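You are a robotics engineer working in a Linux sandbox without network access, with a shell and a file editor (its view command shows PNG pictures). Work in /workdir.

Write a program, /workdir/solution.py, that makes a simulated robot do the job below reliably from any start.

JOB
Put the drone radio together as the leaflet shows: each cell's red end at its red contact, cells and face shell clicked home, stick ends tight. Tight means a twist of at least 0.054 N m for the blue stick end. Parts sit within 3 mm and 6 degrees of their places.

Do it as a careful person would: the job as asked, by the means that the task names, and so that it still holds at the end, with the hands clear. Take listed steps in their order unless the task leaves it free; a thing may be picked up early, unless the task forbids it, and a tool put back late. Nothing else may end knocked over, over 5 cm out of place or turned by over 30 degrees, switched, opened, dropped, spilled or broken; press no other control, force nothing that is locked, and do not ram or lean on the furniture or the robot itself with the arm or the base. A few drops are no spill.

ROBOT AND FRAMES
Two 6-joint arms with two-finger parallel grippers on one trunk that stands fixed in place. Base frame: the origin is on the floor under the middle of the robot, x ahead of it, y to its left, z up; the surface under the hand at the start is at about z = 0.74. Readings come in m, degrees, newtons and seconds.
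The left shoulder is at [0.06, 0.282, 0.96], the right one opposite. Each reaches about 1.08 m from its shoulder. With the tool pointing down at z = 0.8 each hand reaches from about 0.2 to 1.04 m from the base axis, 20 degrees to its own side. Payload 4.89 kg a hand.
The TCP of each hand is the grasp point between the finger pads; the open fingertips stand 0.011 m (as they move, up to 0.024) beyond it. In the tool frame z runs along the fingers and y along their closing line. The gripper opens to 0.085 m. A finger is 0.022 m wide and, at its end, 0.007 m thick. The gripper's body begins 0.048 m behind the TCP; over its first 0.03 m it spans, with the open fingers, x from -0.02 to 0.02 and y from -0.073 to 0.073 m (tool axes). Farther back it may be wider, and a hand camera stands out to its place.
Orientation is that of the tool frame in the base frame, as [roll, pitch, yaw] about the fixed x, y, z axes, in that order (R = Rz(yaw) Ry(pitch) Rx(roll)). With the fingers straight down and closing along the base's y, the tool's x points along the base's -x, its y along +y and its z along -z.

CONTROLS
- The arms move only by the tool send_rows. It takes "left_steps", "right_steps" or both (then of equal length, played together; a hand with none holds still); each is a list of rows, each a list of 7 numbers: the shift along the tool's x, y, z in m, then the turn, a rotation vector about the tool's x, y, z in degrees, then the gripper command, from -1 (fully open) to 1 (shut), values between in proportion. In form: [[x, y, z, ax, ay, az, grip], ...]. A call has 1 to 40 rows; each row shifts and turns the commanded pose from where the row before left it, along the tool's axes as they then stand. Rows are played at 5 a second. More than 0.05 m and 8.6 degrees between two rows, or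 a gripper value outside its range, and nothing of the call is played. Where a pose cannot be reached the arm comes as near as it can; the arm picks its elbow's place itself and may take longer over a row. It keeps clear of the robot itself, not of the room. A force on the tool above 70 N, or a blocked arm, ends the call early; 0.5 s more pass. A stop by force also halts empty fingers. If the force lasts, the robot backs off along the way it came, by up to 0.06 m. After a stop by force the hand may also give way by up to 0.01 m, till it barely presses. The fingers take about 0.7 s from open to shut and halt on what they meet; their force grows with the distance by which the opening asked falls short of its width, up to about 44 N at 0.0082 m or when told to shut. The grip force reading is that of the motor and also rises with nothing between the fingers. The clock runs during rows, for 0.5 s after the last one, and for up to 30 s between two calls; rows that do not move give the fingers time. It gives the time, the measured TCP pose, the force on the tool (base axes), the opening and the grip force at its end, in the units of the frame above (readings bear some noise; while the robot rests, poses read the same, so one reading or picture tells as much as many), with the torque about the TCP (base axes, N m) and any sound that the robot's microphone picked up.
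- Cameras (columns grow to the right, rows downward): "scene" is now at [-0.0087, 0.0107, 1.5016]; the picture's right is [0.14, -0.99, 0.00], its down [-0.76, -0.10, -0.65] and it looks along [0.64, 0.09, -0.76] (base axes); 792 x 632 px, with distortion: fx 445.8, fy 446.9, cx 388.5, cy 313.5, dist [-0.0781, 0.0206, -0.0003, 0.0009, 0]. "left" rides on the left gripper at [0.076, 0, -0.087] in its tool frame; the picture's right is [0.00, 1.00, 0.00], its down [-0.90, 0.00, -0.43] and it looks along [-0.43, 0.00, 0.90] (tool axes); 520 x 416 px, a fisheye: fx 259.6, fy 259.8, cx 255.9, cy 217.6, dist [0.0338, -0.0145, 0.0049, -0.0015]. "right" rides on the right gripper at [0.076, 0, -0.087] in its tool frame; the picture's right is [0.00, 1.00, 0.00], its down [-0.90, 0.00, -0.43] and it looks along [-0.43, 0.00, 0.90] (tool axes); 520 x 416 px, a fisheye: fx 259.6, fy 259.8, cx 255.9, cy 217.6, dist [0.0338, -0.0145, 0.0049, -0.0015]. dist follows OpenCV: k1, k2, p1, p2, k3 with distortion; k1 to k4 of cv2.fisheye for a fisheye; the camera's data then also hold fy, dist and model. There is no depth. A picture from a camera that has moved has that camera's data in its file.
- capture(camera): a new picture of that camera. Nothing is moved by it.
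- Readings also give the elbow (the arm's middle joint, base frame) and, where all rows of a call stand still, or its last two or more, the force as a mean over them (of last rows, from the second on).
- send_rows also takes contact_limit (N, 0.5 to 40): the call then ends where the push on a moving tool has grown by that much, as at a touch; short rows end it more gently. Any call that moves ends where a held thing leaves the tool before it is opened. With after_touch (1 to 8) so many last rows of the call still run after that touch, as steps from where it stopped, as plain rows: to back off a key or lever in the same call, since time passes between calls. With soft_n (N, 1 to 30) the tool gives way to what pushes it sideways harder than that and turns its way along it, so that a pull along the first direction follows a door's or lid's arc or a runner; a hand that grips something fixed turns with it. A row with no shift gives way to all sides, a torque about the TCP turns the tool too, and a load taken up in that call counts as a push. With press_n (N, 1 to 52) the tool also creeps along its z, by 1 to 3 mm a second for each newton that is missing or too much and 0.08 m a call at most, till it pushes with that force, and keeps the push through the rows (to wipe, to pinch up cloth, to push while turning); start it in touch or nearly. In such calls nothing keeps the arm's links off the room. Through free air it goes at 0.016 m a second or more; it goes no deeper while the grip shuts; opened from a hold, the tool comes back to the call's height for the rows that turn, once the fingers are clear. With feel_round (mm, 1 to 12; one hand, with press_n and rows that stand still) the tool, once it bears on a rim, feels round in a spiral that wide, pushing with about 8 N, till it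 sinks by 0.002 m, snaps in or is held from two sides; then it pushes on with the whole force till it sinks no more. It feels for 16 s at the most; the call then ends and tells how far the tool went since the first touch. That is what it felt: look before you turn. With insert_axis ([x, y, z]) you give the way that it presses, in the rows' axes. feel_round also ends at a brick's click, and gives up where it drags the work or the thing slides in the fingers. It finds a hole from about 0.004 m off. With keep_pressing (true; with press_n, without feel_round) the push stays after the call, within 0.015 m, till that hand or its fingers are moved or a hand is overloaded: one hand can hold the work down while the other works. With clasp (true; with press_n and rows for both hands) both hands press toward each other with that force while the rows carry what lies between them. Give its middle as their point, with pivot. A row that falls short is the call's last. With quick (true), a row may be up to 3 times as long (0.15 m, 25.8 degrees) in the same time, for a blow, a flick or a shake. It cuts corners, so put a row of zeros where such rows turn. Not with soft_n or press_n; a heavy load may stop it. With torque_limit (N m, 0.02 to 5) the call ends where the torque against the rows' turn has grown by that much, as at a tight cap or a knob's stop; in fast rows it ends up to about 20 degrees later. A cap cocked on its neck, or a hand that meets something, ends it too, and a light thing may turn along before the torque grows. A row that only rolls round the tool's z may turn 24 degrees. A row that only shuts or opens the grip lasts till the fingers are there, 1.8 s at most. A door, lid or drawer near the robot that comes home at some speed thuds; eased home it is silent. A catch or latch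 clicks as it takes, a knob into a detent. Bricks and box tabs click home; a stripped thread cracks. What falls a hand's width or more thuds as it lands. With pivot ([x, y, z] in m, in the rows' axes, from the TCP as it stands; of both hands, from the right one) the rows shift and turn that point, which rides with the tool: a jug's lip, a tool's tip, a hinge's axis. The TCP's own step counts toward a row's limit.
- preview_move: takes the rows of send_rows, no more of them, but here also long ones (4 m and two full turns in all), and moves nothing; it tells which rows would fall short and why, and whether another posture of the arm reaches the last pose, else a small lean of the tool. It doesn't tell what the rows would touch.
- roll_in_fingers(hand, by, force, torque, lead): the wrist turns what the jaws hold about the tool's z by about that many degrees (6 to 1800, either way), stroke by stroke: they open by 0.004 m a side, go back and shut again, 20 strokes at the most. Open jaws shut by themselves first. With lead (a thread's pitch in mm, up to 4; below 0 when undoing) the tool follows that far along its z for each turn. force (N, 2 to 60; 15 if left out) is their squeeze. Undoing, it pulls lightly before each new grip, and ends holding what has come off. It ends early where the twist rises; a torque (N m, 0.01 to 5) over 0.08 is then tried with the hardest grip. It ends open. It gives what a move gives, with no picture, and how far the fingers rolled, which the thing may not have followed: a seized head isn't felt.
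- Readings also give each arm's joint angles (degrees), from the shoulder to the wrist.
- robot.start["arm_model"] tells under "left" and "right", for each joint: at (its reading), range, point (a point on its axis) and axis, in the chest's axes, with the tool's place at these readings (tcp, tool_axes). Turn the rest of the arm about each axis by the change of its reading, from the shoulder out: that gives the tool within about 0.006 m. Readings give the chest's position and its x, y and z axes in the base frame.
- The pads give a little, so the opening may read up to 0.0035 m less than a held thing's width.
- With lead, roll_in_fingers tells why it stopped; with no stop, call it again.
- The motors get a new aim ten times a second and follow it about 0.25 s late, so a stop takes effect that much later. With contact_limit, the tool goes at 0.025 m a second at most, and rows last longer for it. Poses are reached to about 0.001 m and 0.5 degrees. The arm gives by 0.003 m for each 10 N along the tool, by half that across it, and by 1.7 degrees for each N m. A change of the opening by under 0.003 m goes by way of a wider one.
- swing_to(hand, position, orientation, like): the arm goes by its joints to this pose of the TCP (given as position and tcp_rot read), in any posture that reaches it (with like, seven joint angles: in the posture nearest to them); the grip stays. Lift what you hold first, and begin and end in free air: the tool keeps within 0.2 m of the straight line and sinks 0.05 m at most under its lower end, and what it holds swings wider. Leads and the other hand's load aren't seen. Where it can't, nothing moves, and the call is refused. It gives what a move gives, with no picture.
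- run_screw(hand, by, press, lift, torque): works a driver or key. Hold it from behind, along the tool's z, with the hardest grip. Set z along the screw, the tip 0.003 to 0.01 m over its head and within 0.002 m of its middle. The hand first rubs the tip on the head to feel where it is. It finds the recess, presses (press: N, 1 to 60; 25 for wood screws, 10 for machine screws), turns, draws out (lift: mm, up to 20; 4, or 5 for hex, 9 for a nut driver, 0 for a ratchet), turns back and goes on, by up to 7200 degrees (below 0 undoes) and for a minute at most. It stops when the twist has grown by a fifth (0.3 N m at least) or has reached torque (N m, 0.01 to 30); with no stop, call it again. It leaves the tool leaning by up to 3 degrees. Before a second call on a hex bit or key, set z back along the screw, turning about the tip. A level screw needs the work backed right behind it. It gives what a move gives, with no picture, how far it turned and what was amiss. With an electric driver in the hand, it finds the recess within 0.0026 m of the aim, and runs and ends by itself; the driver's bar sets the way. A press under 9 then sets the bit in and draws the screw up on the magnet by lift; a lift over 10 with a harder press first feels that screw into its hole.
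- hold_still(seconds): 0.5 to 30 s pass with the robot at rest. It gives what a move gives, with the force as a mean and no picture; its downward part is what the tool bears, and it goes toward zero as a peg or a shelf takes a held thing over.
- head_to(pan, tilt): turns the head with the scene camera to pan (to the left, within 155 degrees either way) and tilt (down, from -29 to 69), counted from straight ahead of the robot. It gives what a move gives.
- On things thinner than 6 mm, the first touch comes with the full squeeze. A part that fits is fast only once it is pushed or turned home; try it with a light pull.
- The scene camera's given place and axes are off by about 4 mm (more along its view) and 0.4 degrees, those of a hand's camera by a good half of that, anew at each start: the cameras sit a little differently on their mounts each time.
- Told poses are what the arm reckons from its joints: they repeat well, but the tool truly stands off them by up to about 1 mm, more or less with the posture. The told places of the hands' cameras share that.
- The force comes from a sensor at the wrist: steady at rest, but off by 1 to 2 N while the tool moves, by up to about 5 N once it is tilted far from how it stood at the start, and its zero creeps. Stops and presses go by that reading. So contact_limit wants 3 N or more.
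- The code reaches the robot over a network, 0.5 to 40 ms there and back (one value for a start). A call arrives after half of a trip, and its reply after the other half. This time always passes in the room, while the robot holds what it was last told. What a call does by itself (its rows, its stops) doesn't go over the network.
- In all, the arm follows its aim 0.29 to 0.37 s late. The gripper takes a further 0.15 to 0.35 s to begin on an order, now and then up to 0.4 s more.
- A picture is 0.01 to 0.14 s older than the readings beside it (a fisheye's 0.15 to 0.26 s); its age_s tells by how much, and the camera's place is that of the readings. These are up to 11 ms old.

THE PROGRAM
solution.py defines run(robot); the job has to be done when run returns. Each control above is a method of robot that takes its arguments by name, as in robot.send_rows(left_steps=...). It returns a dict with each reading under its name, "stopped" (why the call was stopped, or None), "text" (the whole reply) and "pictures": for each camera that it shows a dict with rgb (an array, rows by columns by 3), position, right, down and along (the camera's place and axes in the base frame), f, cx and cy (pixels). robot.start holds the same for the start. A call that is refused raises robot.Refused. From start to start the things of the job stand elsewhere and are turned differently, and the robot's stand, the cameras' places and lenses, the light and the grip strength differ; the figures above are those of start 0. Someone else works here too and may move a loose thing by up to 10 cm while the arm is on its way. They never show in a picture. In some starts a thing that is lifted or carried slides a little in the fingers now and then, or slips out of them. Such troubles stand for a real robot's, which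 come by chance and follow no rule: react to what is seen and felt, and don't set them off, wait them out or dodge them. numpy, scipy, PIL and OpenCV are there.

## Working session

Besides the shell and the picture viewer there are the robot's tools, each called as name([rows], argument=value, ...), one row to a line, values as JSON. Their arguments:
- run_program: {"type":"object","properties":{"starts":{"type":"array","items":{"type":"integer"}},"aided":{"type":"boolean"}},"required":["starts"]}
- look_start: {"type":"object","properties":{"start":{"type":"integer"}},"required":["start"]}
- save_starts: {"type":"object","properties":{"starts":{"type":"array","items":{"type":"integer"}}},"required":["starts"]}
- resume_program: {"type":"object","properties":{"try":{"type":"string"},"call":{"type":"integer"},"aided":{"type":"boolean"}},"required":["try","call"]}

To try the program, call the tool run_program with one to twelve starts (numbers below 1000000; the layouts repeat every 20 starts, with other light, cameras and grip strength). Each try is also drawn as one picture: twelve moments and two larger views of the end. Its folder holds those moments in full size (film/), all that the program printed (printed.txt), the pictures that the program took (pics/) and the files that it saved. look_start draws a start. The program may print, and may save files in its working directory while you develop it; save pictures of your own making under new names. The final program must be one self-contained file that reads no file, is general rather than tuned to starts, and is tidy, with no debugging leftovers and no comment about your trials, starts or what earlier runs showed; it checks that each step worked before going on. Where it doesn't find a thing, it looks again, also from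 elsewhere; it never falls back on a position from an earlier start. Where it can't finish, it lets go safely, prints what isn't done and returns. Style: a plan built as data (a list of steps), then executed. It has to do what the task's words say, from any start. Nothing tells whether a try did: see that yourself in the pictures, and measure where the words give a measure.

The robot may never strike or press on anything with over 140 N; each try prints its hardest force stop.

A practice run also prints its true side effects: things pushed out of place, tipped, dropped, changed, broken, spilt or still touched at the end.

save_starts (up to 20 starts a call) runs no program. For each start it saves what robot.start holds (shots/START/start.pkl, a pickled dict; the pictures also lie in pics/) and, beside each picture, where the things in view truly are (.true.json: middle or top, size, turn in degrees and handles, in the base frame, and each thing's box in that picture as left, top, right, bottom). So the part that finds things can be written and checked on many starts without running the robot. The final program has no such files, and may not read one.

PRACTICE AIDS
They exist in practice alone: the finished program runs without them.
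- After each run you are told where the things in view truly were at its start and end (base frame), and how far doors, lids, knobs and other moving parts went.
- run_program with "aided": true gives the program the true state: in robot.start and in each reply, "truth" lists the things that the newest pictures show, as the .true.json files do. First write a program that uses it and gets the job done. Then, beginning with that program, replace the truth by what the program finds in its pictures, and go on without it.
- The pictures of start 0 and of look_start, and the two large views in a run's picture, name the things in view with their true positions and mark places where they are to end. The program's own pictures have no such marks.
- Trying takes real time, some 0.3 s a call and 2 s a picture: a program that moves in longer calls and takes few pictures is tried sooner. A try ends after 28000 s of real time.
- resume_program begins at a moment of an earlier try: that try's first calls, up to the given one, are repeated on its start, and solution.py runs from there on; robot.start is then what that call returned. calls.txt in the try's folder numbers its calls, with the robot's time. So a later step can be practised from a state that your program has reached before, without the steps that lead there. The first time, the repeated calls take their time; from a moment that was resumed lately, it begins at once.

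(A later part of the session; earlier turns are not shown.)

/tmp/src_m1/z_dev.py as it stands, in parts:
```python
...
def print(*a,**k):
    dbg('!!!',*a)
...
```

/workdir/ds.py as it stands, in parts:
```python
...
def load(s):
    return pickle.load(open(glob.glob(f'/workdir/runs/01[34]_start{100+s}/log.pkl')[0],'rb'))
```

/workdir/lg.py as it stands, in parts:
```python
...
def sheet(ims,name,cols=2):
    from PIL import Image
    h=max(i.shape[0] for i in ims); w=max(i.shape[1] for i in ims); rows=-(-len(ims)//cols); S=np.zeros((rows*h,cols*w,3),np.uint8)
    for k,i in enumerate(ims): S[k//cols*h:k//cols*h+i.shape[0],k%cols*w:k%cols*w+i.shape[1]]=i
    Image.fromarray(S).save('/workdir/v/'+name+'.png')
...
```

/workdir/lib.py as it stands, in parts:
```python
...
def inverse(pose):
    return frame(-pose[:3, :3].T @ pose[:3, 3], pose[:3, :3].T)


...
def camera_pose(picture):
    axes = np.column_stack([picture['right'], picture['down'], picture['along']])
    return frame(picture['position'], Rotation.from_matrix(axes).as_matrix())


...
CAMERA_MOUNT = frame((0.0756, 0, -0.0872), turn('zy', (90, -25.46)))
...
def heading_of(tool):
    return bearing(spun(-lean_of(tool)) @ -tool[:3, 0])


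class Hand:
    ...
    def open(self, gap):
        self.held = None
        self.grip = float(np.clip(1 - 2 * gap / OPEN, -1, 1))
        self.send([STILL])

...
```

run_program(starts=[700,701,702,703,704,705,706,707,708,709])

```text
start 700: the program ran to its end; ended at 724 s after 288 calls; force stops 0; side effects: none; picture: runs/047_start700/film.png
truly, at the start (base frame, m): radio back shell middle [0.662, 0.094, 0.751], turned -177.0 degrees; stick gimbal middle [0.682, -0.222, 0.762], turned 78.0 degrees; stick gimbal middle [0.704, -0.019, 0.762], turned -87.0 degrees; lithium cell middle [0.517, 0.072, 0.757], turned 82.0 degrees; lithium cell middle [0.596, -0.033, 0.749], turned -73.0 degrees; radio face shell middle [0.624, 0.272, 0.757], turned -5.0 degrees; blue stick end middle [0.664, -0.077, 0.749], turned -37.0 degrees; blue stick end middle [0.742, -0.082, 0.749], turned -132.0 degrees; red plug middle [0.62, -0.272, 0.746], turned 180.0 degrees; peg block middle [0.67, -0.135, 0.747], turned -90.0 degrees; yellow plug middle [0.675, -0.33, 0.746], turned 180.0 degrees; blue plug middle [0.565, -0.317, 0.746], turned 180.0 degrees; green plug middle [0.51, -0.28, 0.746], turned 180.0 degrees; purple spacer middle [0.638, 0.511, 0.763], turned -90.0 degrees; purple spacer middle [0.688, 0.511, 0.763], turned -90.0 degrees; purple spacer middle [0.588, 0.511, 0.763], turned -90.0 degrees
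truly, at the end (base frame, m): radio back shell middle [0.66, 0.093, 0.751], turned -178.0 degrees; stick gimbal middle [0.708, 0.083, 0.766], turned 91.0 degrees; stick gimbal middle [0.612, 0.079, 0.766], turned -89.0 degrees; radio face shell middle [0.659, 0.103, 0.771], turned -178.0 degrees; blue stick end middle [0.612, 0.079, 0.79], turned -29.0 degrees; blue stick end middle [0.708, 0.083, 0.79], turned -128.0 degrees; purple spacer middle [0.588, 0.511, 0.763], turned -90.0 degrees; brass thumb nut middle [0.588, 0.559, 0.753], turned -90.0 degrees; orange motor arm middle [0.583, 0.674, 0.757], turned -90.0 degrees; purple spacer middle [0.638, 0.511, 0.763], turned -90.0 degrees; brass thumb nut middle [0.638, 0.559, 0.753], turned -90.0 degrees; green plug middle [0.51, -0.28, 0.746], turned 180.0 degrees; blue plug middle [0.565, -0.317, 0.746], turned 180.0 degrees
mount the face shell: it is not home
The radio is together.

start 701: the program ran to its end; ended at 676 s after 271 calls; force stops 0; side effects: none; picture: runs/047_start701/film.png
truly, at the start (base frame, m): radio back shell middle [0.617, 0.103, 0.751], turned -93.0 degrees; stick gimbal middle [0.452, -0.012, 0.762], turned 36.0 degrees; stick gimbal middle [0.58, -0.025, 0.762], turned 177.0 degrees; lithium cell middle [0.419, 0.191, 0.749], turned 88.0 degrees; lithium cell middle [0.435, 0.073, 0.751], turned -170.0 degrees; radio face shell middle [0.59, 0.363, 0.757], turned 148.0 degrees; blue stick end middle [0.735, 0.158, 0.749], turned -25.0 degrees; blue stick end middle [0.689, -0.105, 0.749], turned 179.0 degrees; red plug middle [0.57, -0.222, 0.746], turned 180.0 degrees; yellow plug middle [0.625, -0.28, 0.746], turned 180.0 degrees; blue plug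 middle [0.515, -0.267, 0.746], turned 180.0 degrees; peg block middle [0.62, -0.085, 0.747], turned -90.0 degrees; purple spacer middle [0.538, 0.561, 0.763], turned -90.0 degrees; purple spacer middle [0.588, 0.561, 0.763], turned -90.0 degrees; green plug middle [0.46, -0.23, 0.746], turned 180.0 degrees; purple spacer middle [0.638, 0.561, 0.763], turned -90.0 degrees
truly, at the end (base frame, m): radio back shell middle [0.616, 0.101, 0.751], turned -93.0 degrees; stick gimbal middle [0.624, 0.053, 0.766], turned -4.0 degrees; stick gimbal middle [0.63, 0.149, 0.766], turned 175.0 degrees; radio face shell middle [0.605, 0.102, 0.771], turned -94.0 degrees; blue stick end middle [0.624, 0.053, 0.79], turned -23.0 degrees; blue stick end middle [0.63, 0.149, 0.79], turned 176.0 degrees; purple spacer middle [0.538, 0.561, 0.763], turned -90.0 degrees; brass thumb nut middle [0.538, 0.609, 0.753], turned -90.0 degrees; purple spacer middle [0.588, 0.561, 0.763], turned -90.0 degrees; brass thumb nut middle [0.588, 0.609, 0.753], turned -90.0 degrees; orange motor arm middle [0.533, 0.724, 0.757], turned -90.0 degrees; purple spacer middle [0.638, 0.561, 0.763], turned -90.0 degrees; brass thumb nut middle [0.638, 0.609, 0.753], turned -90.0 degrees; peg board middle [0.638, 0.585, 0.747], turned -90.0 degrees
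mount the left cell: the fingers missed the cell
The radio is together.

start 702: the program ran to its end; ended at 674 s after 266 calls; force stops 0; side effects: none; picture: runs/047_start702/film.png
truly, at the start (base frame, m): radio back shell middle [0.668, 0.097, 0.751], turned -104.0 degrees; stick gimbal middle [0.517, -0.169, 0.762], turned 140.0 degrees; stick gimbal middle [0.54, -0.022, 0.762], turned 74.0 degrees; lithium cell middle [0.495, 0.238, 0.751], turned 177.0 degrees; lithium cell middle [0.478, -0.013, 0.749], turned 87.0 degrees; radio face shell middle [0.631, 0.301, 0.757], turned -2.0 degrees; blue stick end middle [0.607, -0.213, 0.749], turned 62.0 degrees; blue stick end middle [0.782, -0.136, 0.749], turned 36.0 degrees; cell rest middle [0.475, 0.178, 0.749], turned -71.0 degrees; yellow plug middle [0.625, -0.28, 0.746], turned 180.0 degrees; blue plug middle [0.515, -0.267, 0.746], turned 180.0 degrees; red plug middle [0.57, -0.222, 0.746], turned 180.0 degrees; green plug middle [0.46, -0.23, 0.746], turned 180.0 degrees; radio leaflet middle [0.893, 0.152, 0.873], turned -96.0 degrees; purple spacer middle [0.588, 0.561, 0.763], turned -90.0 degrees; purple spacer middle [0.538, 0.561, 0.763], turned -90.0 degrees
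truly, at the end (base frame, m): radio back shell middle [0.668, 0.097, 0.751], turned -104.0 degrees; stick gimbal middle [0.667, 0.048, 0.766], turned 165.0 degrees; stick gimbal middle [0.691, 0.141, 0.766], turned 75.0 degrees; radio face shell middle [0.658, 0.1, 0.771], turned -105.0 degrees; blue stick end middle [0.691, 0.141, 0.79], turned 68.0 degrees; blue stick end middle [0.667, 0.048, 0.79], turned 38.0 degrees; purple spacer middle [0.538, 0.561, 0.763], turned -90.0 degrees; brass thumb nut middle [0.538, 0.609, 0.753], turned -90.0 degrees; purple spacer middle [0.588, 0.561, 0.763], turned -90.0 degrees; brass thumb nut middle [0.588, 0.609, 0.753], turned -90.0 degrees; orange motor arm middle [0.533, 0.724, 0.757], turned -90.0 degrees; purple spacer middle [0.638, 0.561, 0.763], turned -90.0 degrees; brass thumb nut middle [0.638, 0.609, 0.753], turned -90.0 degrees; peg board middle [0.638, 0.585, 0.747], turned -90.0 degrees; silver motor arm middle [0.598, 0.724, 0.757], turned -90.0 degrees; blue plug middle [0.515, -0.267, 0.746], turned 180.0 degrees
The radio is together.

start 703: the program ran to its end; ended at 692 s after 279 calls; force stops 11, the hardest at 97 N; side effects: none; picture: runs/047_start703/film.png
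truly, at the start (base frame, m): radio back shell middle [0.701, 0.036, 0.751], turned -65.0 degrees; stick gimbal middle [0.557, -0.154, 0.762], turned -48.0 degrees; stick gimbal middle [0.863, -0.214, 0.762], turned 35.0 degrees; lithium cell middle [0.53, 0.243, 0.749], turned 16.0 degrees; lithium cell middle [0.509, -0.026, 0.751], turned -14.0 degrees; radio face shell middle [0.716, 0.283, 0.757], turned -73.0 degrees; blue stick end middle [0.669, -0.137, 0.749], turned 3.0 degrees; blue stick end middle [0.735, -0.121, 0.749], turned -105.0 degrees; green plug middle [0.51, -0.33, 0.746], turned -180.0 degrees; blue plug middle [0.565, -0.367, 0.746], turned -180.0 degrees; red plug middle [0.62, -0.322, 0.746], turned -180.0 degrees; yellow plug middle [0.675, -0.38, 0.746], turned -180.0 degrees; peg block middle [0.67, -0.185, 0.747], turned -90.0 degrees; cell rest middle [0.536, 0.019, 0.749], turned -86.0 degrees; purple spacer middle [0.588, 0.461, 0.763], turned -90.0 degrees; purple spacer middle [0.638, 0.461, 0.763], turned -90.0 degrees
truly, at the end (base frame, m): radio back shell middle [0.701, 0.036, 0.751], turned -65.0 degrees; stick gimbal middle [0.691, 0.084, 0.766], turned -65.0 degrees; stick gimbal middle [0.906, -0.26, 0.762], turned 35.0 degrees; lithium cell middle [0.647, 0.055, 0.757], turned -65.0 degrees; lithium cell middle [0.681, -0.018, 0.757], turned -65.0 degrees; radio face shell middle [0.716, 0.283, 0.757], turned -73.0 degrees; blue stick end middle [0.669, -0.137, 0.749], turned 3.0 degrees; blue stick end middle [0.735, -0.121, 0.749], turned -105.0 degrees; purple spacer middle [0.588, 0.461, 0.763], turned -90.0 degrees; brass thumb nut middle [0.588, 0.509, 0.753], turned -90.0 degrees; green plug middle [0.51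, -0.33, 0.746], turned -180.0 degrees; orange motor arm middle [0.583, 0.624, 0.757], turned -90.0 degrees; blue plug middle [0.565, -0.367, 0.746], turned -180.0 degrees; purple spacer middle [0.638, 0.461, 0.763], turned -90.0 degrees; brass thumb nut middle [0.638, 0.509, 0.753], turned -90.0 degrees
): the force on the tool passed its limit at 70 N (the readings are from after the stop); the commanded pose is now the measured one
mount the right gimbal: the right arm was stopped: stopped in row 8 (right hand): the force on the tool passed its limit at 78 N (the readings are from after the stop); the commanded pose is now the measured one
mount the right gimbal: the right arm fell short
mount the right gimbal: the right arm was stopped: stopped in row 8 (right hand): the force on the tool passed its limit at 70 N (the readings are from after the stop); the commanded pose is now the measured one
mount the right gimbal: the right arm was stopped: stopped in row 4 (right hand): the force on the tool passed its limit at 82 N (the readings are from after the stop); the commanded pose is now the measured one
mount the right gimbal: the right arm fell short
mount the right gimbal: the right arm was stopped: stopped in row 4 (right hand): the force on the tool passed its limit at 70 N (the readings are from after the stop); the commanded pose is now the measured one
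mount the right gimbal: the right arm fell short
mount the right gimbal: the right arm was stopped: stopped in row 4 (right hand): the force on the tool passed its limit at 82 N (the readings are from after the stop); the commanded pose is now the measured one
mount the right gimbal: the right arm fell short
mount the right gimbal: the right arm was stopped: stopped in row 4 (right hand): the force on the tool passed its limit at 70 N (the readings are from after the stop); the commanded pose is now the measured one
mount the right gimbal: the right arm was stopped: stopped in row 4 (right hand): the force on the tool passed its limit at 97 N (the readings are from after the stop); the commanded pose is now the measured one
mount the right gimbal: the right arm fell short
mount the right gimbal: the right arm was stopped: stopped in row 4 (right hand): the force on the tool passed its limit at 77 N (the readings are from after the stop); the commanded pose is now the measured one
mount the right gimbal: the right arm was stopped: stopped in row 4 (right hand): the force on the tool passed its limit at 74 N (the readings are from after the stop); the commanded pose is now the measured one
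mount the right gimbal: the right arm fell short
Not done: mount the right gimbal, mount the face shell, mount the right stick end, tighten the right stick end, mount the left stick end, tighten the left stick end

start 704: the program ran to its end; ended at 633 s after 251 calls; force stops 0; side effects: none; picture: runs/047_start704/film.png
truly, at the start (base frame, m): radio back shell middle [0.723, 0.15, 0.751], turned -67.0 degrees; stick gimbal middle [0.588, 0.033, 0.762], turned -93.0 degrees; stick gimbal middle [0.726, -0.14, 0.762], turned 170.0 degrees; lithium cell middle [0.522, 0.398, 0.749], turned -94.0 degrees; lithium cell middle [0.512, 0.125, 0.751], turned -7.0 degrees; radio face shell middle [0.667, 0.379, 0.757], turned -118.0 degrees; blue stick end middle [0.537, -0.071, 0.749], turned -32.0 degrees; blue stick end middle [0.707, -0.01, 0.749], turned -124.0 degrees; yellow plug middle [0.675, -0.23, 0.746], turned -180.0 degrees; cell rest middle [0.563, 0.171, 0.749], turned -108.0 degrees; blue plug middle [0.565, -0.217, 0.746], turned -180.0 degrees; red plug middle [0.62, -0.172, 0.746], turned -180.0 degrees; green plug middle [0.51, -0.18, 0.746], turned -180.0 degrees; purple spacer middle [0.588, 0.611, 0.763], turned -90.0 degrees; purple spacer middle [0.638, 0.611, 0.763], turned -90.0 degrees; purple spacer middle [0.688, 0.611, 0.763], turned -90.0 degrees
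truly, at the end (base frame, m): radio back shell middle [0.722, 0.15, 0.751], turned -67.0 degrees; stick gimbal middle [0.714, 0.198, 0.766], turned -68.0 degrees; stick gimbal middle [0.751, 0.11, 0.766], turned -158.0 degrees; radio face shell middle [0.712, 0.146, 0.771], turned -67.0 degrees; blue stick end middle [0.714, 0.198, 0.79], turned -39.0 degrees; blue stick end middle [0.751, 0.11, 0.79], turned -127.0 degrees; purple spacer middle [0.588, 0.611, 0.763], turned -90.0 degrees; brass thumb nut middle [0.588, 0.659, 0.753], turned -90.0 degrees; purple spacer middle [0.638, 0.611, 0.763], turned -90.0 degrees
The radio is together.

start 705: the program ran to its end; ended at 632 s after 251 calls; force stops 0; side effects: none; picture: runs/047_start705/film.png
truly, at the start (base frame, m): radio back shell middle [0.624, 0.055, 0.751], turned -117.0 degrees; stick gimbal middle [0.694, -0.179, 0.762], turned -12.0 degrees; stick gimbal middle [0.476, -0.161, 0.762], turned 177.0 degrees; lithium cell middle [0.412, 0.26, 0.749], turned 176.0 degrees; lithium cell middle [0.466, -0.059, 0.749], turned -57.0 degrees; radio face shell middle [0.578, 0.359, 0.757], turned 101.0 degrees; blue stick end middle [0.589, -0.154, 0.759], turned 63.0 degrees; blue stick end middle [0.674, -0.125, 0.749], turned 30.0 degrees; cell rest middle [0.435, 0.08, 0.749], turned -90.0 degrees; red plug middle [0.52, -0.272, 0.746], turned 180.0 degrees; yellow plug middle [0.575, -0.33, 0.746], turned 180.0 degrees; blue plug middle [0.465, -0.317, 0.746], turned 180.0 degrees; green plug middle [0.41, -0.28, 0.746], turned 180.0 degrees; peg block middle [0.554, -0.148, 0.747], turned -83.0 degrees; radio leaflet middle [0.865, 0.072, 0.873], turned -85.0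 degrees; purple spacer middle [0.538, 0.511, 0.763], turned -90.0 degrees
truly, at the end (base frame, m): radio back shell middle [0.623, 0.053, 0.751], turned -118.0 degrees; stick gimbal middle [0.656, 0.09, 0.766], turned -29.0 degrees; stick gimbal middle [0.611, 0.005, 0.766], turned 151.0 degrees; radio face shell middle [0.614, 0.058, 0.771], turned -118.0 degrees; blue stick end middle [0.656, 0.09, 0.79], turned 75.0 degrees; blue stick end middle [0.611, 0.005, 0.79], turned 40.0 degrees; purple spacer middle [0.488, 0.511, 0.763], turned -90.0 degrees; brass thumb nut middle [0.488, 0.559, 0.753], turned -90.0 degrees; purple spacer middle [0.538, 0.511, 0.763], turned -90.0 degrees; brass thumb nut middle [0.538, 0.559, 0.753], turned -90.0 degrees; orange motor arm middle [0.483, 0.674, 0.757], turned -90.0 degrees; purple spacer middle [0.588, 0.511, 0.763], turned -90.0 degrees; brass thumb nut middle [0.588, 0.559, 0.753], turned -90.0 degrees; silver motor arm middle [0.548, 0.674, 0.757], turned -90.0 degrees; blue plug middle [0.465, -0.317, 0.746], turned 180.0 degrees; peg board middle [0.588, 0.535, 0.747], turned -90.0 degrees
The radio is together.

start 706: the program ran to its end; ended at 678 s after 282 calls; force stops 0; side effects: none; picture: runs/047_start706/film.png
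truly, at the start (base frame, m): radio back shell middle [0.729, 0.092, 0.751], turned 8.0 degrees; stick gimbal middle [0.547, -0.089, 0.762], turned -13.0 degrees; stick gimbal middle [0.759, -0.032, 0.762], turned -179.0 degrees; lithium cell middle [0.561, 0.2, 0.749], turned -48.0 degrees; lithium cell middle [0.548, -0.008, 0.757], turned -90.0 degrees; radio face shell middle [0.748, 0.368, 0.757], turned 76.0 degrees; blue stick end middle [0.647, -0.058, 0.749], turned -101.0 degrees; blue stick end middle [0.617, -0.136, 0.749], turned -79.0 degrees; green plug middle [0.56, -0.28, 0.746], turned 180.0 degrees; red plug middle [0.67, -0.272, 0.746], turned 180.0 degrees; blue plug middle [0.615, -0.317, 0.746], turned 180.0 degrees; cell rest middle [0.547, 0.044, 0.749], turned -90.0 degrees; peg block middle [0.72, -0.135, 0.747], turned -90.0 degrees; yellow plug middle [0.725, -0.33, 0.746], turned 180.0 degrees; purple spacer middle [0.638, 0.511, 0.763], turned -90.0 degrees; purple spacer middle [0.688, 0.511, 0.763], turned -90.0 degrees
truly, at the end (base frame, m): radio back shell middle [0.733, 0.092, 0.751], turned 8.0 degrees; stick gimbal middle [0.684, 0.097, 0.766], turned 97.0 degrees; stick gimbal middle [0.779, 0.11, 0.766], turned -173.0 degrees; radio face shell middle [0.734, 0.082, 0.771], turned 8.0 degrees; blue stick end middle [0.779, 0.11, 0.79], turned -103.0 degrees; blue stick end middle [0.684, 0.097, 0.79], turned -83.0 degrees; purple spacer middle [0.638, 0.511, 0.763], turned -90.0 degrees; brass thumb nut middle [0.638, 0.559, 0.753], turned -90.0 degrees
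mount the left cell: the cell has been moved
mount the left gimbal: the gimbal slipped out of the fingers
The radio is together.

start 707: the program ran to its end; ended at 640 s after 250 calls; force stops 0; side effects: none; picture: runs/047_start707/film.png
truly, at the start (base frame, m): radio back shell middle [0.579, 0.168, 0.751], turned -94.0 degrees; stick gimbal middle [0.425, -0.01, 0.762], turned -31.0 degrees; stick gimbal middle [0.42, -0.157, 0.762], turned 13.0 degrees; lithium cell middle [0.423, 0.291, 0.749], turned -89.0 degrees; lithium cell middle [0.414, 0.066, 0.751], turned -177.0 degrees; radio face shell middle [0.599, 0.419, 0.757], turned 79.0 degrees; blue stick end middle [0.537, 0.051, 0.749], turned -145.0 degrees; blue stick end middle [0.538, -0.045, 0.749], turned 34.0 degrees; peg block middle [0.57, -0.085, 0.747], turned -90.0 degrees; purple spacer middle [0.588, 0.561, 0.763], turned -90.0 degrees; purple spacer middle [0.638, 0.561, 0.763], turned -90.0 degrees; purple spacer middle [0.538, 0.561, 0.763], turned -90.0 degrees; red plug middle [0.52, -0.222, 0.746], turned 180.0 degrees; cell rest middle [0.455, 0.125, 0.749], turned -93.0 degrees; radio leaflet middle [0.83, 0.102, 0.873], turned -90.0 degrees; purple spacer middle [0.488, 0.561, 0.763], turned -90.0 degrees
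truly, at the end (base frame, m): radio back shell middle [0.579, 0.168, 0.751], turned -94.0 degrees; stick gimbal middle [0.594, 0.215, 0.766], turned -6.0 degrees; stick gimbal middle [0.587, 0.119, 0.766], turned -5.0 degrees; radio face shell middle [0.568, 0.169, 0.771], turned -94.0 degrees; blue stick end middle [0.587, 0.119, 0.79], turned -147.0 degrees; blue stick end middle [0.594, 0.215, 0.79], turned 28.0 degrees; purple spacer middle [0.488, 0.561, 0.763], turned -90.0 degrees; brass thumb nut middle [0.488, 0.609, 0.753], turned -90.0 degrees; purple spacer middle [0.538, 0.561, 0.763], turned -90.0 degrees; brass thumb nut middle [0.538, 0.609, 0.753], turned -90.0 degrees; orange motor arm middle [0.483, 0.724, 0.757], turned -90.0 degrees; purple spacer middle [0.588, 0.561, 0.763], turned -90.0 degrees; brass thumb nut middle [0.588, 0.609, 0.753], turned -90.0 degrees; peg board middle [0.588, 0.585, 0.747], turned -90.0 degrees; silver motor arm middle [0.548, 0.724, 0.757], turned -90.0 degrees; purple spacer middle [0.638, 0.561, 0.763], turned -90.0 degrees
The radio is together.

start 708: the program ran to its end; ended at 663 s after 258 calls; force stops 0; side effects: none; picture: runs/047_start708/film.png
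truly, at the start (base frame, m): radio back shell middle [0.612, 0.104, 0.751], turned -85.0 degrees; stick gimbal middle [0.612, -0.203, 0.762], turned -30.0 degrees; stick gimbal middle [0.506, -0.195, 0.762], turned -74.0 degrees; lithium cell middle [0.455, 0.085, 0.757], turned 72.0 degrees; lithium cell middle [0.46, -0.038, 0.749], turned 79.0 degrees; radio face shell middle [0.542, 0.372, 0.757], turned -122.0 degrees; blue stick end middle [0.641, -0.055, 0.749], turned -178.0 degrees; blue stick end middle [0.584, -0.088, 0.749], turned 169.0 degrees; red plug middle [0.52, -0.272, 0.746], turned 180.0 degrees; peg block middle [0.57, -0.135, 0.747], turned -90.0 degrees; blue plug middle [0.465, -0.317, 0.746], turned 180.0 degrees; green plug middle [0.41, -0.28, 0.746], turned 180.0 degrees; yellow plug middle [0.575, -0.33, 0.746], turned 180.0 degrees; cell rest middle [0.439, 0.036, 0.749], turned -108.0 degrees; radio leaflet middle [0.843, 0.081, 0.873], turned -102.0 degrees; purple spacer middle [0.538, 0.511, 0.763], turned -90.0 degrees
truly, at the end (base frame, m): radio back shell middle [0.609, 0.103, 0.751], turned -85.0 degrees; stick gimbal middle [0.617, 0.152, 0.766], turned 3.0 degrees; stick gimbal middle [0.625, 0.056, 0.766], turned -87.0 degrees; radio face shell middle [0.599, 0.102, 0.771], turned -85.0 degrees; blue stick end middle [0.625, 0.056, 0.79], turned -166.0 degrees; blue stick end middle [0.617, 0.152, 0.79], turned -179.0 degrees; purple spacer middle [0.488, 0.511, 0.763], turned -90.0 degrees; brass thumb nut middle [0.488, 0.559, 0.753], turned -90.0 degrees; purple spacer middle [0.538, 0.511, 0.763], turned -90.0 degrees; brass thumb nut middle [0.538, 0.559, 0.753], turned -90.0 degrees; orange motor arm middle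 [0.483, 0.674, 0.757], turned -90.0 degrees; purple spacer middle [0.588, 0.511, 0.763], turned -90.0 degrees; brass thumb nut middle [0.588, 0.559, 0.753], turned -90.0 degrees; silver motor arm middle [0.548, 0.674, 0.757], turned -90.0 degrees; blue plug middle [0.465, -0.317, 0.746], turned 180.0 degrees; peg board middle [0.588, 0.535, 0.747], turned -90.0 degrees
The radio is together.

start 709: the program ran to its end; ended at 688 s after 263 calls; force stops 0; side effects: none; picture: runs/047_start709/film.png
truly, at the start (base frame, m): radio back shell middle [0.617, 0.132, 0.751], turned -101.0 degrees; stick gimbal middle [0.623, -0.135, 0.762], turned -160.0 degrees; stick gimbal middle [0.721, -0.018, 0.762], turned 99.0 degrees; lithium cell middle [0.449, 0.224, 0.751], turned 41.0 degrees; lithium cell middle [0.467, 0.0, 0.749], turned -151.0 degrees; radio face shell middle [0.601, 0.396, 0.757], turned 123.0 degrees; blue stick end middle [0.629, 0.005, 0.749], turned 174.0 degrees; blue stick end middle [0.668, -0.075, 0.749], turned 21.0 degrees; red plug middle [0.57, -0.172, 0.746], turned -180.0 degrees; yellow plug middle [0.625, -0.23, 0.746], turned -180.0 degrees; blue plug middle [0.515, -0.217, 0.746], turned -180.0 degrees; green plug middle [0.46, -0.18, 0.746], turned -180.0 degrees; peg block middle [0.62, -0.035, 0.747], turned -90.0 degrees; purple spacer middle [0.688, 0.611, 0.763], turned -90.0 degrees; purple spacer middle [0.638, 0.611, 0.763], turned -90.0 degrees; purple spacer middle [0.588, 0.611, 0.763], turned -90.0 degrees
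truly, at the end (base frame, m): radio back shell middle [0.617, 0.13, 0.751], turned -102.0 degrees; stick gimbal middle [0.618, 0.081, 0.766], turned 167.0 degrees; stick gimbal middle [0.639, 0.175, 0.766], turned 167.0 degrees; radio face shell middle [0.607, 0.133, 0.771], turned -102.0 degrees; blue stick end middle [0.618, 0.081, 0.79], turned -179.0 degrees; blue stick end middle [0.639, 0.175, 0.79], turned 26.0 degrees; purple spacer middle [0.538, 0.611, 0.763], turned -90.0 degrees; brass thumb nut middle [0.538, 0.659, 0.753], turned -90.0 degrees; purple spacer middle [0.588, 0.611, 0.763], turned -90.0 degrees; brass thumb nut middle [0.588, 0.659, 0.753], turned -90.0 degrees; purple spacer middle [0.638, 0.611, 0.763], turned -90.0 degrees; orange motor arm middle [0.533, 0.774, 0.757], turned -90.0 degrees
mount the left gimbal: the gimbal has been moved
The radio is together.
```

```bash
cd /workdir; cut -c1-170 runs/047_start703/printed.txt | head -12; ls runs/047_start703 runs/047_start703/film; ls runs/047_start703/pics | grep png | tail -50 | tr '\n' ' '; sed -n '130,200p' runs/047_start703/calls.txt | cut -c1-200
```

```text
mount the right gimbal: the gimbal slipped out of the fingers
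mount the right gimbal: the gimbal has been moved
mount the right gimbal: the right arm was stopped: stopped in row 12 (right hand): the force on the tool passed its limit at 71 N (the readings are from after the stop); 
mount the right gimbal: the right arm fell short
mount the right gimbal: the right arm was stopped: stopped in row 8 (right hand): the force on the tool passed its limit at 70 N (the readings are from after the stop); t
mount the right gimbal: the right arm was stopped: stopped in row 8 (right hand): the force on the tool passed its limit at 78 N (the readings are from after the stop); t
mount the right gimbal: the right arm fell short
mount the right gimbal: the right arm was stopped: stopped in row 8 (right hand): the force on the tool passed its limit at 70 N (the readings are from after the stop); t
mount the right gimbal: the right arm was stopped: stopped in row 4 (right hand): the force on the tool passed its limit at 82 N (the readings are from after the stop); t
mount the right gimbal: the right arm fell short
mount the right gimbal: the right arm was stopped: stopped in row 4 (right hand): the force on the tool passed its limit at 70 N (the readings are from after the stop); t
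mount the right gimbal: the right arm fell short
runs/047_start703:
calls.txt
film
film.png
pics
printed.txt
solution.py

runs/047_start703/film:
00_0s.png
01_22s.png
02_79s.png
03_98s.png
04_126s.png
05_161s.png
06_203s.png
07_263s.png
08_333s.png
09_431s.png
10_589s.png
11_692s.png
185_left.png 189_right.png 193_left.png 195_left.png 198_left.png 200_left.png 202_left.png 204_left.png 206_left.png 208_left.png 210_left.png 212_left.png 216_right.png 220_left.png 222_left.png 225_left.png 227_left.png 229_left.png 231_left.png 233_left.png 235_left.png 237_left.png 239_left.png 243_right.png 247_left.png 249_left.png 251_left.png 254_left.png 256_left.png 258_left.png 260_left.png 262_left.png 266_right.png 268_right.png 272_left.png 274_left.png 278_right.png 280_right.png 284_left.png 286_left.png 289_right.png 292_right.png 296_left.png 298_left.png 301_right.png 303_right.png 309_left.png 311_left.png 314_right.png 316_right.png 130 268.7 s send_rows
131 268.8 s capture
132 271.2 s send_rows
133 271.3 s capture
134 275.6 s send_rows
135 275.6 s capture
136 280.5 s send_rows
137 285.8 s send_rows
138 285.8 s capture
139 287.7 s send_rows
140 287.7 s capture
141 293.6 s send_rows
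142 298.3 s send_rows
143 298.3 s capture
144 300.4 s send_rows
145 300.4 s capture
146 304.2 s send_rows
147 304.3 s capture
148 306.3 s send_rows
149 306.4 s capture
150 310.3 s send_rows
151 314.9 s send_rows
152 320.2 s send_rows
153 320.2 s capture
154 322.1 s send_rows
155 322.1 s capture
156 328.3 s send_rows
157 333.2 s send_rows
158 333.2 s capture
159 335.2 s send_rows
160 339.8 s send_rows
161 345.1 s send_rows
162 345.1 s capture
163 347.1 s send_rows
164 347.2 s capture
165 352.7 s send_rows
166 352.7 s capture
167 355.4 s send_rows
168 355.4 s capture
169 358.3 s send_rows
170 358.3 s capture
171 360.6 s send_rows
172 360.6 s capture
173 363.7 s send_rows
174 363.7 s capture
175 366.4 s send_rows
176 366.4 s capture
177 368.9 s send_rows
178 368.9 s capture
179 371.2 s send_rows
180 371.2 s capture
181 406.0 s send_rows
182 410.9 s send_rows
183 410.9 s capture
184 413.0 s send_rows
185 417.8 s send_rows
186 423.1 s send_rows
187 423.1 s capture
188 425.1 s send_rows
189 425.2 s capture
190 430.5 s send_rows
191 430.6 s capture
192 433.2 s send_rows
193 433.3 s capture
194 436.4 s send_rows
195 436.4 s capture
196 439.1 s send_rows
197 439.1 s capture
198 442.2 s send_rows
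199 442.2 s capture
200 444.9 s send_rows
```

View /workdir/runs/047_start703/film.png

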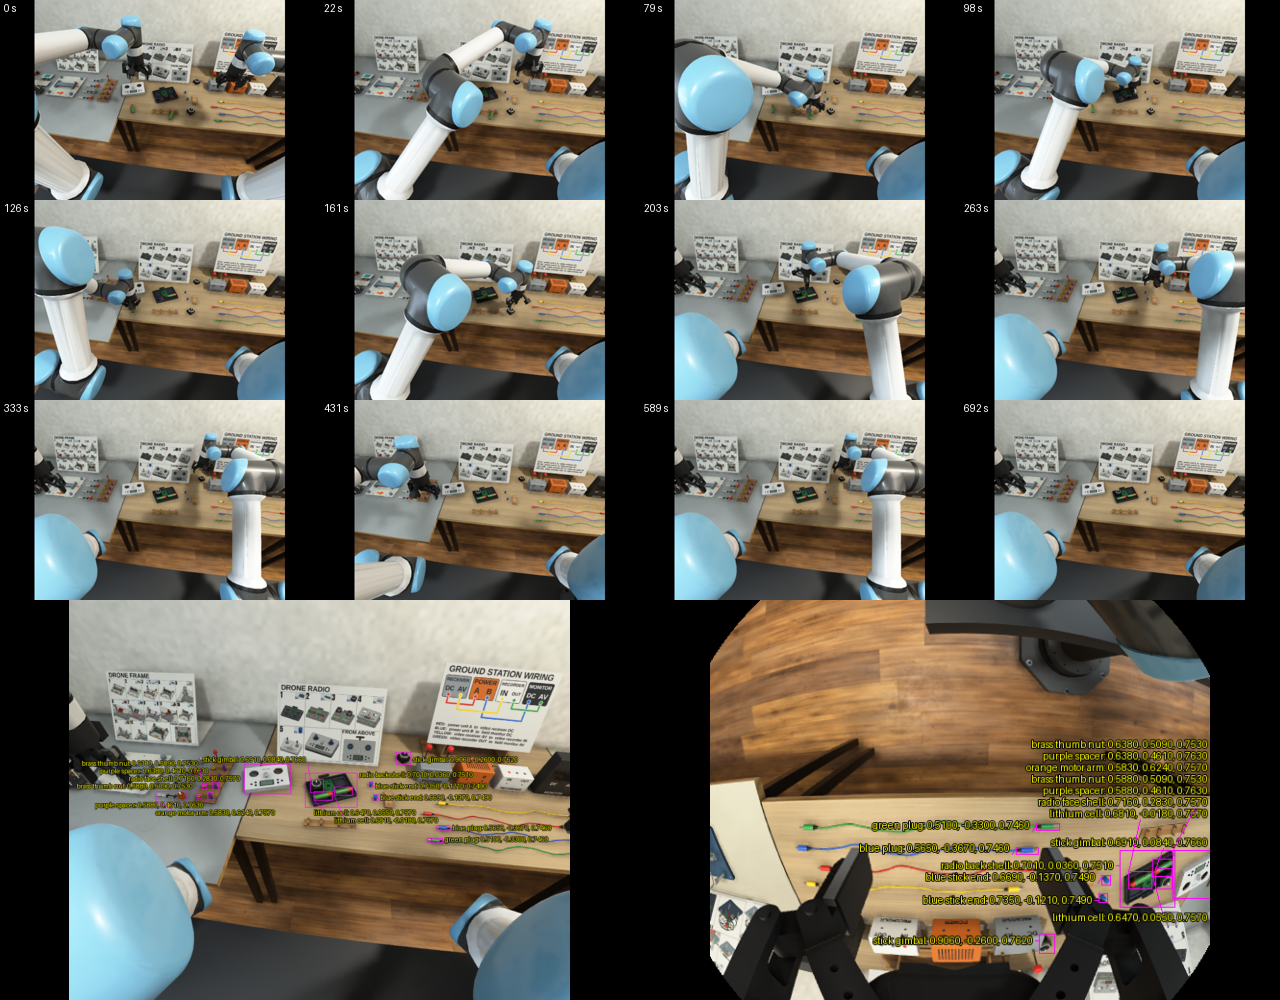

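```bash
cd /workdir; python - <<'E'
import json,glob,numpy as np,cv2
from lib import *
fs=sorted(glob.glob('runs/047_start703/pics/*_right.png'))
for f in fs:
    j=json.load(open(f[:-4]+'.json')); 
    try:
        t=camera_pose(j)@inverse(CAMERA_MOUNT); print(f[-13:],np.round(t[:3,3],3),round(heading_of(t)),np.round(t[:3,2],2))
    except Exception as e: print(f,j.keys(),e); break
E
sed -n '85,135p' runs/047_start703/calls.txt | tr '\n' ';'
```

```text
000_right.png [ 0.556 -0.305  0.999] 0 [ 0.  0. -1.]
119_right.png [ 0.572 -0.117  0.999] 0 [ 0.  0. -1.]
121_right.png [0.657 0.067 0.874] 0 [-0. -0. -1.]
124_right.png [0.694 0.033 0.855] -80 [-0.  0. -1.]
126_right.png [0.692 0.032 0.855] 80 [-0.  0. -1.]
128_right.png [0.693 0.033 0.855] 0 [-0. -0. -1.]
131_right.png [ 0.829 -0.177  0.845] 0 [ 0.01  0.   -1.  ]
133_right.png [ 0.865 -0.212  0.845] 0 [-0.  0. -1.]
135_right.png [ 0.863 -0.214  0.837] 35 [-0.  0. -1.]
154_right.png [ 0.722 -0.15   0.845] 0 [-0.  0. -1.]
156_right.png [ 0.757 -0.185  0.846] 0 [-0.  0. -1.]
158_right.png [ 0.792 -0.179  0.905] 0 [ 0.   -0.01 -1.  ]
160_right.png [ 0.828 -0.215  0.904] 0 [-0.  0. -1.]
162_right.png [ 0.827 -0.214  0.837] 35 [-0.  0. -1.]
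172_right.png [ 0.792 -0.179  0.844] 0 [ 0. -0. -1.]
174_right.png [ 0.827 -0.215  0.845] 0 [ 0. -0. -1.]
176_right.png [ 0.872 -0.225  0.905] 0 [ 0.  0. -1.]
178_right.png [ 0.908 -0.259  0.905] 0 [-0.  0. -1.]
189_right.png [ 0.87  -0.223  0.846] 0 [ 0.    0.01 -1.  ]
216_right.png [ 0.873 -0.222  0.844] 0 [-0. -0. -1.]
243_right.png [ 0.871 -0.218  0.846] 0 [ 0.  0. -1.]
266_right.png [ 0.874 -0.221  0.845] 0 [-0.01  0.   -1.  ]
268_right.png [ 0.909 -0.257  0.845] 0 [-0.  0. -1.]
278_right.png [ 0.873 -0.227  0.845] 0 [ 0.  0. -1.]
280_right.png [ 0.907 -0.26   0.845] 0 [ 0.  0. -1.]
289_right.png [ 0.873 -0.227  0.845] 0 [ 0. -0. -1.]
292_right.png [ 0.907 -0.259  0.845] 0 [ 0. -0. -1.]
301_right.png [ 0.871 -0.225  0.845] 0 [ 0. -0. -1.]
303_right.png [ 0.907 -0.259  0.845] 0 [-0.  0. -1.]
314_right.png [ 0.872 -0.224  0.846] 0 [ 0.  0. -1.]
316_right.png [ 0.906 -0.26   0.845] 0 [-0.01  0.   -1.  ]
85 172.5 s capture;86 174.4 s send_rows;87 176.9 s send_rows;88 178.2 s send_rows;89 180.2 s send_rows;90 181.6 s send_rows;91 184.3 s send_rows;92 184.3 s capture;93 186.1 s send_rows;94 186.2 s capture;95 191.5 s send_rows;96 195.3 s send_rows;97 195.3 s capture;98 198.4 s send_rows;99 198.5 s capture;100 202.5 s send_rows;101 202.6 s capture;102 208.6 s send_rows;103 208.6 s capture;104 212.7 s send_rows;105 212.7 s capture;106 217.3 s send_rows;107 217.3 s capture;108 219.2 s send_rows;109 219.2 s capture;110 224.5 s send_rows;111 224.6 s capture;112 226.0 s send_rows;113 227.7 s send_rows;114 231.5 s send_rows;115 233.6 s send_rows;116 236.1 s send_rows;117 237.1 s send_rows;118 239.2 s send_rows;119 241.0 s send_rows;120 245.8 s send_rows;121 250.7 s send_rows;122 250.7 s capture;123 252.5 s send_rows;124 252.6 s capture;125 258.4 s send_rows;126 263.3 s send_rows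;127 263.3 s capture;128 265.4 s send_rows;129 265.4 s capture;130 268.7 s send_rows;131 268.8 s capture;132 271.2 s send_rows;133 271.3 s capture;134 275.6 s send_rows;135 275.6 s capture;
```

View /workdir/runs/047_start703/film/08_333s.png

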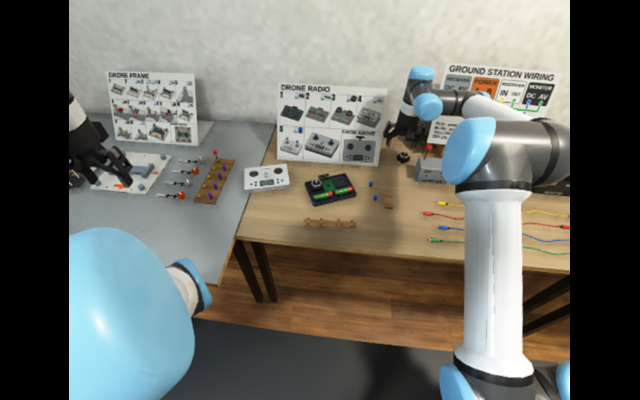

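```bash
cd /workdir; python - <<'E'
from lg import *
from PIL import Image
d='runs/047_start703/'
ims=[np.array(Image.open(d+'pics/%s.png'%n).convert('RGB')) for n in ('178_right','268_right','000_right')]
s=np.array(Image.open(d+'pics/000_scene.png').convert('RGB'))
ims.append(cv2.resize(s[120:340,480:755],None,fx=1.89,fy=1.89,interpolation=cv2.INTER_CUBIC))
sheet(ims,'a',2)
E
ls shots | head -30; python - <<'E'
import json,glob
for s in (3,):
  for f in glob.glob('/workdir/shots/%d/**/*scene.true.json'%s,recursive=True):
    j=json.load(open(f)); L=j if isinstance(j,list) else j.get('things',j)
    for t in L: print({k:v for k,v in t.items() if k in('name','centre','size','yaw','tilt','top')})
E
```

```text
0
1
10
11
12
13
14
15
16
17
18
19
2
3
4
5
6
7
8
9
{'name': 'radio back shell', 'centre': [0.701, 0.036, 0.751], 'size': [0.17, 0.139, 0.022], 'yaw': -65.0, 'tilt': 0}
{'name': 'stick gimbal', 'centre': [0.557, -0.155, 0.762], 'size': [0.04, 0.04, 0.045], 'yaw': -48.0, 'tilt': 0}
{'name': 'stick gimbal', 'centre': [0.863, -0.214, 0.762], 'size': [0.04, 0.04, 0.045], 'yaw': 35.0, 'tilt': 0}
{'name': 'lithium cell', 'centre': [0.53, 0.243, 0.749], 'size': [0.065, 0.018, 0.018], 'yaw': 16.0, 'tilt': 0}
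{'name': 'lithium cell', 'centre': [0.509, -0.026, 0.751], 'size': [0.065, 0.018, 0.018], 'yaw': -14.0, 'tilt': 11}
{'name': 'radio face shell', 'centre': [0.717, 0.283, 0.757], 'size': [0.17, 0.118, 0.034], 'yaw': -73.0, 'tilt': 0}
{'name': 'blue stick end', 'centre': [0.669, -0.137, 0.749], 'size': [0.014, 0.014, 0.018], 'yaw': 3.0, 'tilt': 0}
{'name': 'blue stick end', 'centre': [0.735, -0.121, 0.749], 'size': [0.014, 0.014, 0.018], 'yaw': -105.0, 'tilt': 0}
{'name': 'cell rest', 'centre': [0.536, 0.019, 0.749], 'size': [0.18, 0.028, 0.017], 'yaw': -86.0, 'tilt': 0}
{'name': 'yellow plug', 'centre': [0.675, -0.38, 0.746], 'size': [0.013, 0.013, 0.05], 'yaw': 180.0, 'tilt': 90}
{'name': 'red plug', 'centre': [0.62, -0.322, 0.746], 'size': [0.013, 0.013, 0.046], 'yaw': 180.0, 'tilt': 90}
{'name': 'blue plug', 'centre': [0.565, -0.367, 0.746], 'size': [0.013, 0.013, 0.046], 'yaw': 180.0, 'tilt': 90}
{'name': 'peg block', 'centre': [0.67, -0.185, 0.747], 'size': [0.028, 0.08, 0.015], 'yaw': -90.0, 'tilt': 0}
{'name': 'green plug', 'centre': [0.51, -0.33, 0.746], 'size': [0.013, 0.013, 0.05], 'yaw': 180.0, 'tilt': 90}
{'name': 'wiring chart', 'centre': [0.99, -0.55, 0.923], 'size': [0.42, 0.143, 0.367], 'yaw': -90.0, 'tilt': 0}
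{'name': 'purple spacer', 'centre': [0.588, 0.461, 0.763], 'size': [0.011, 0.011, 0.03], 'yaw': -90.0, 'tilt': 0}
```

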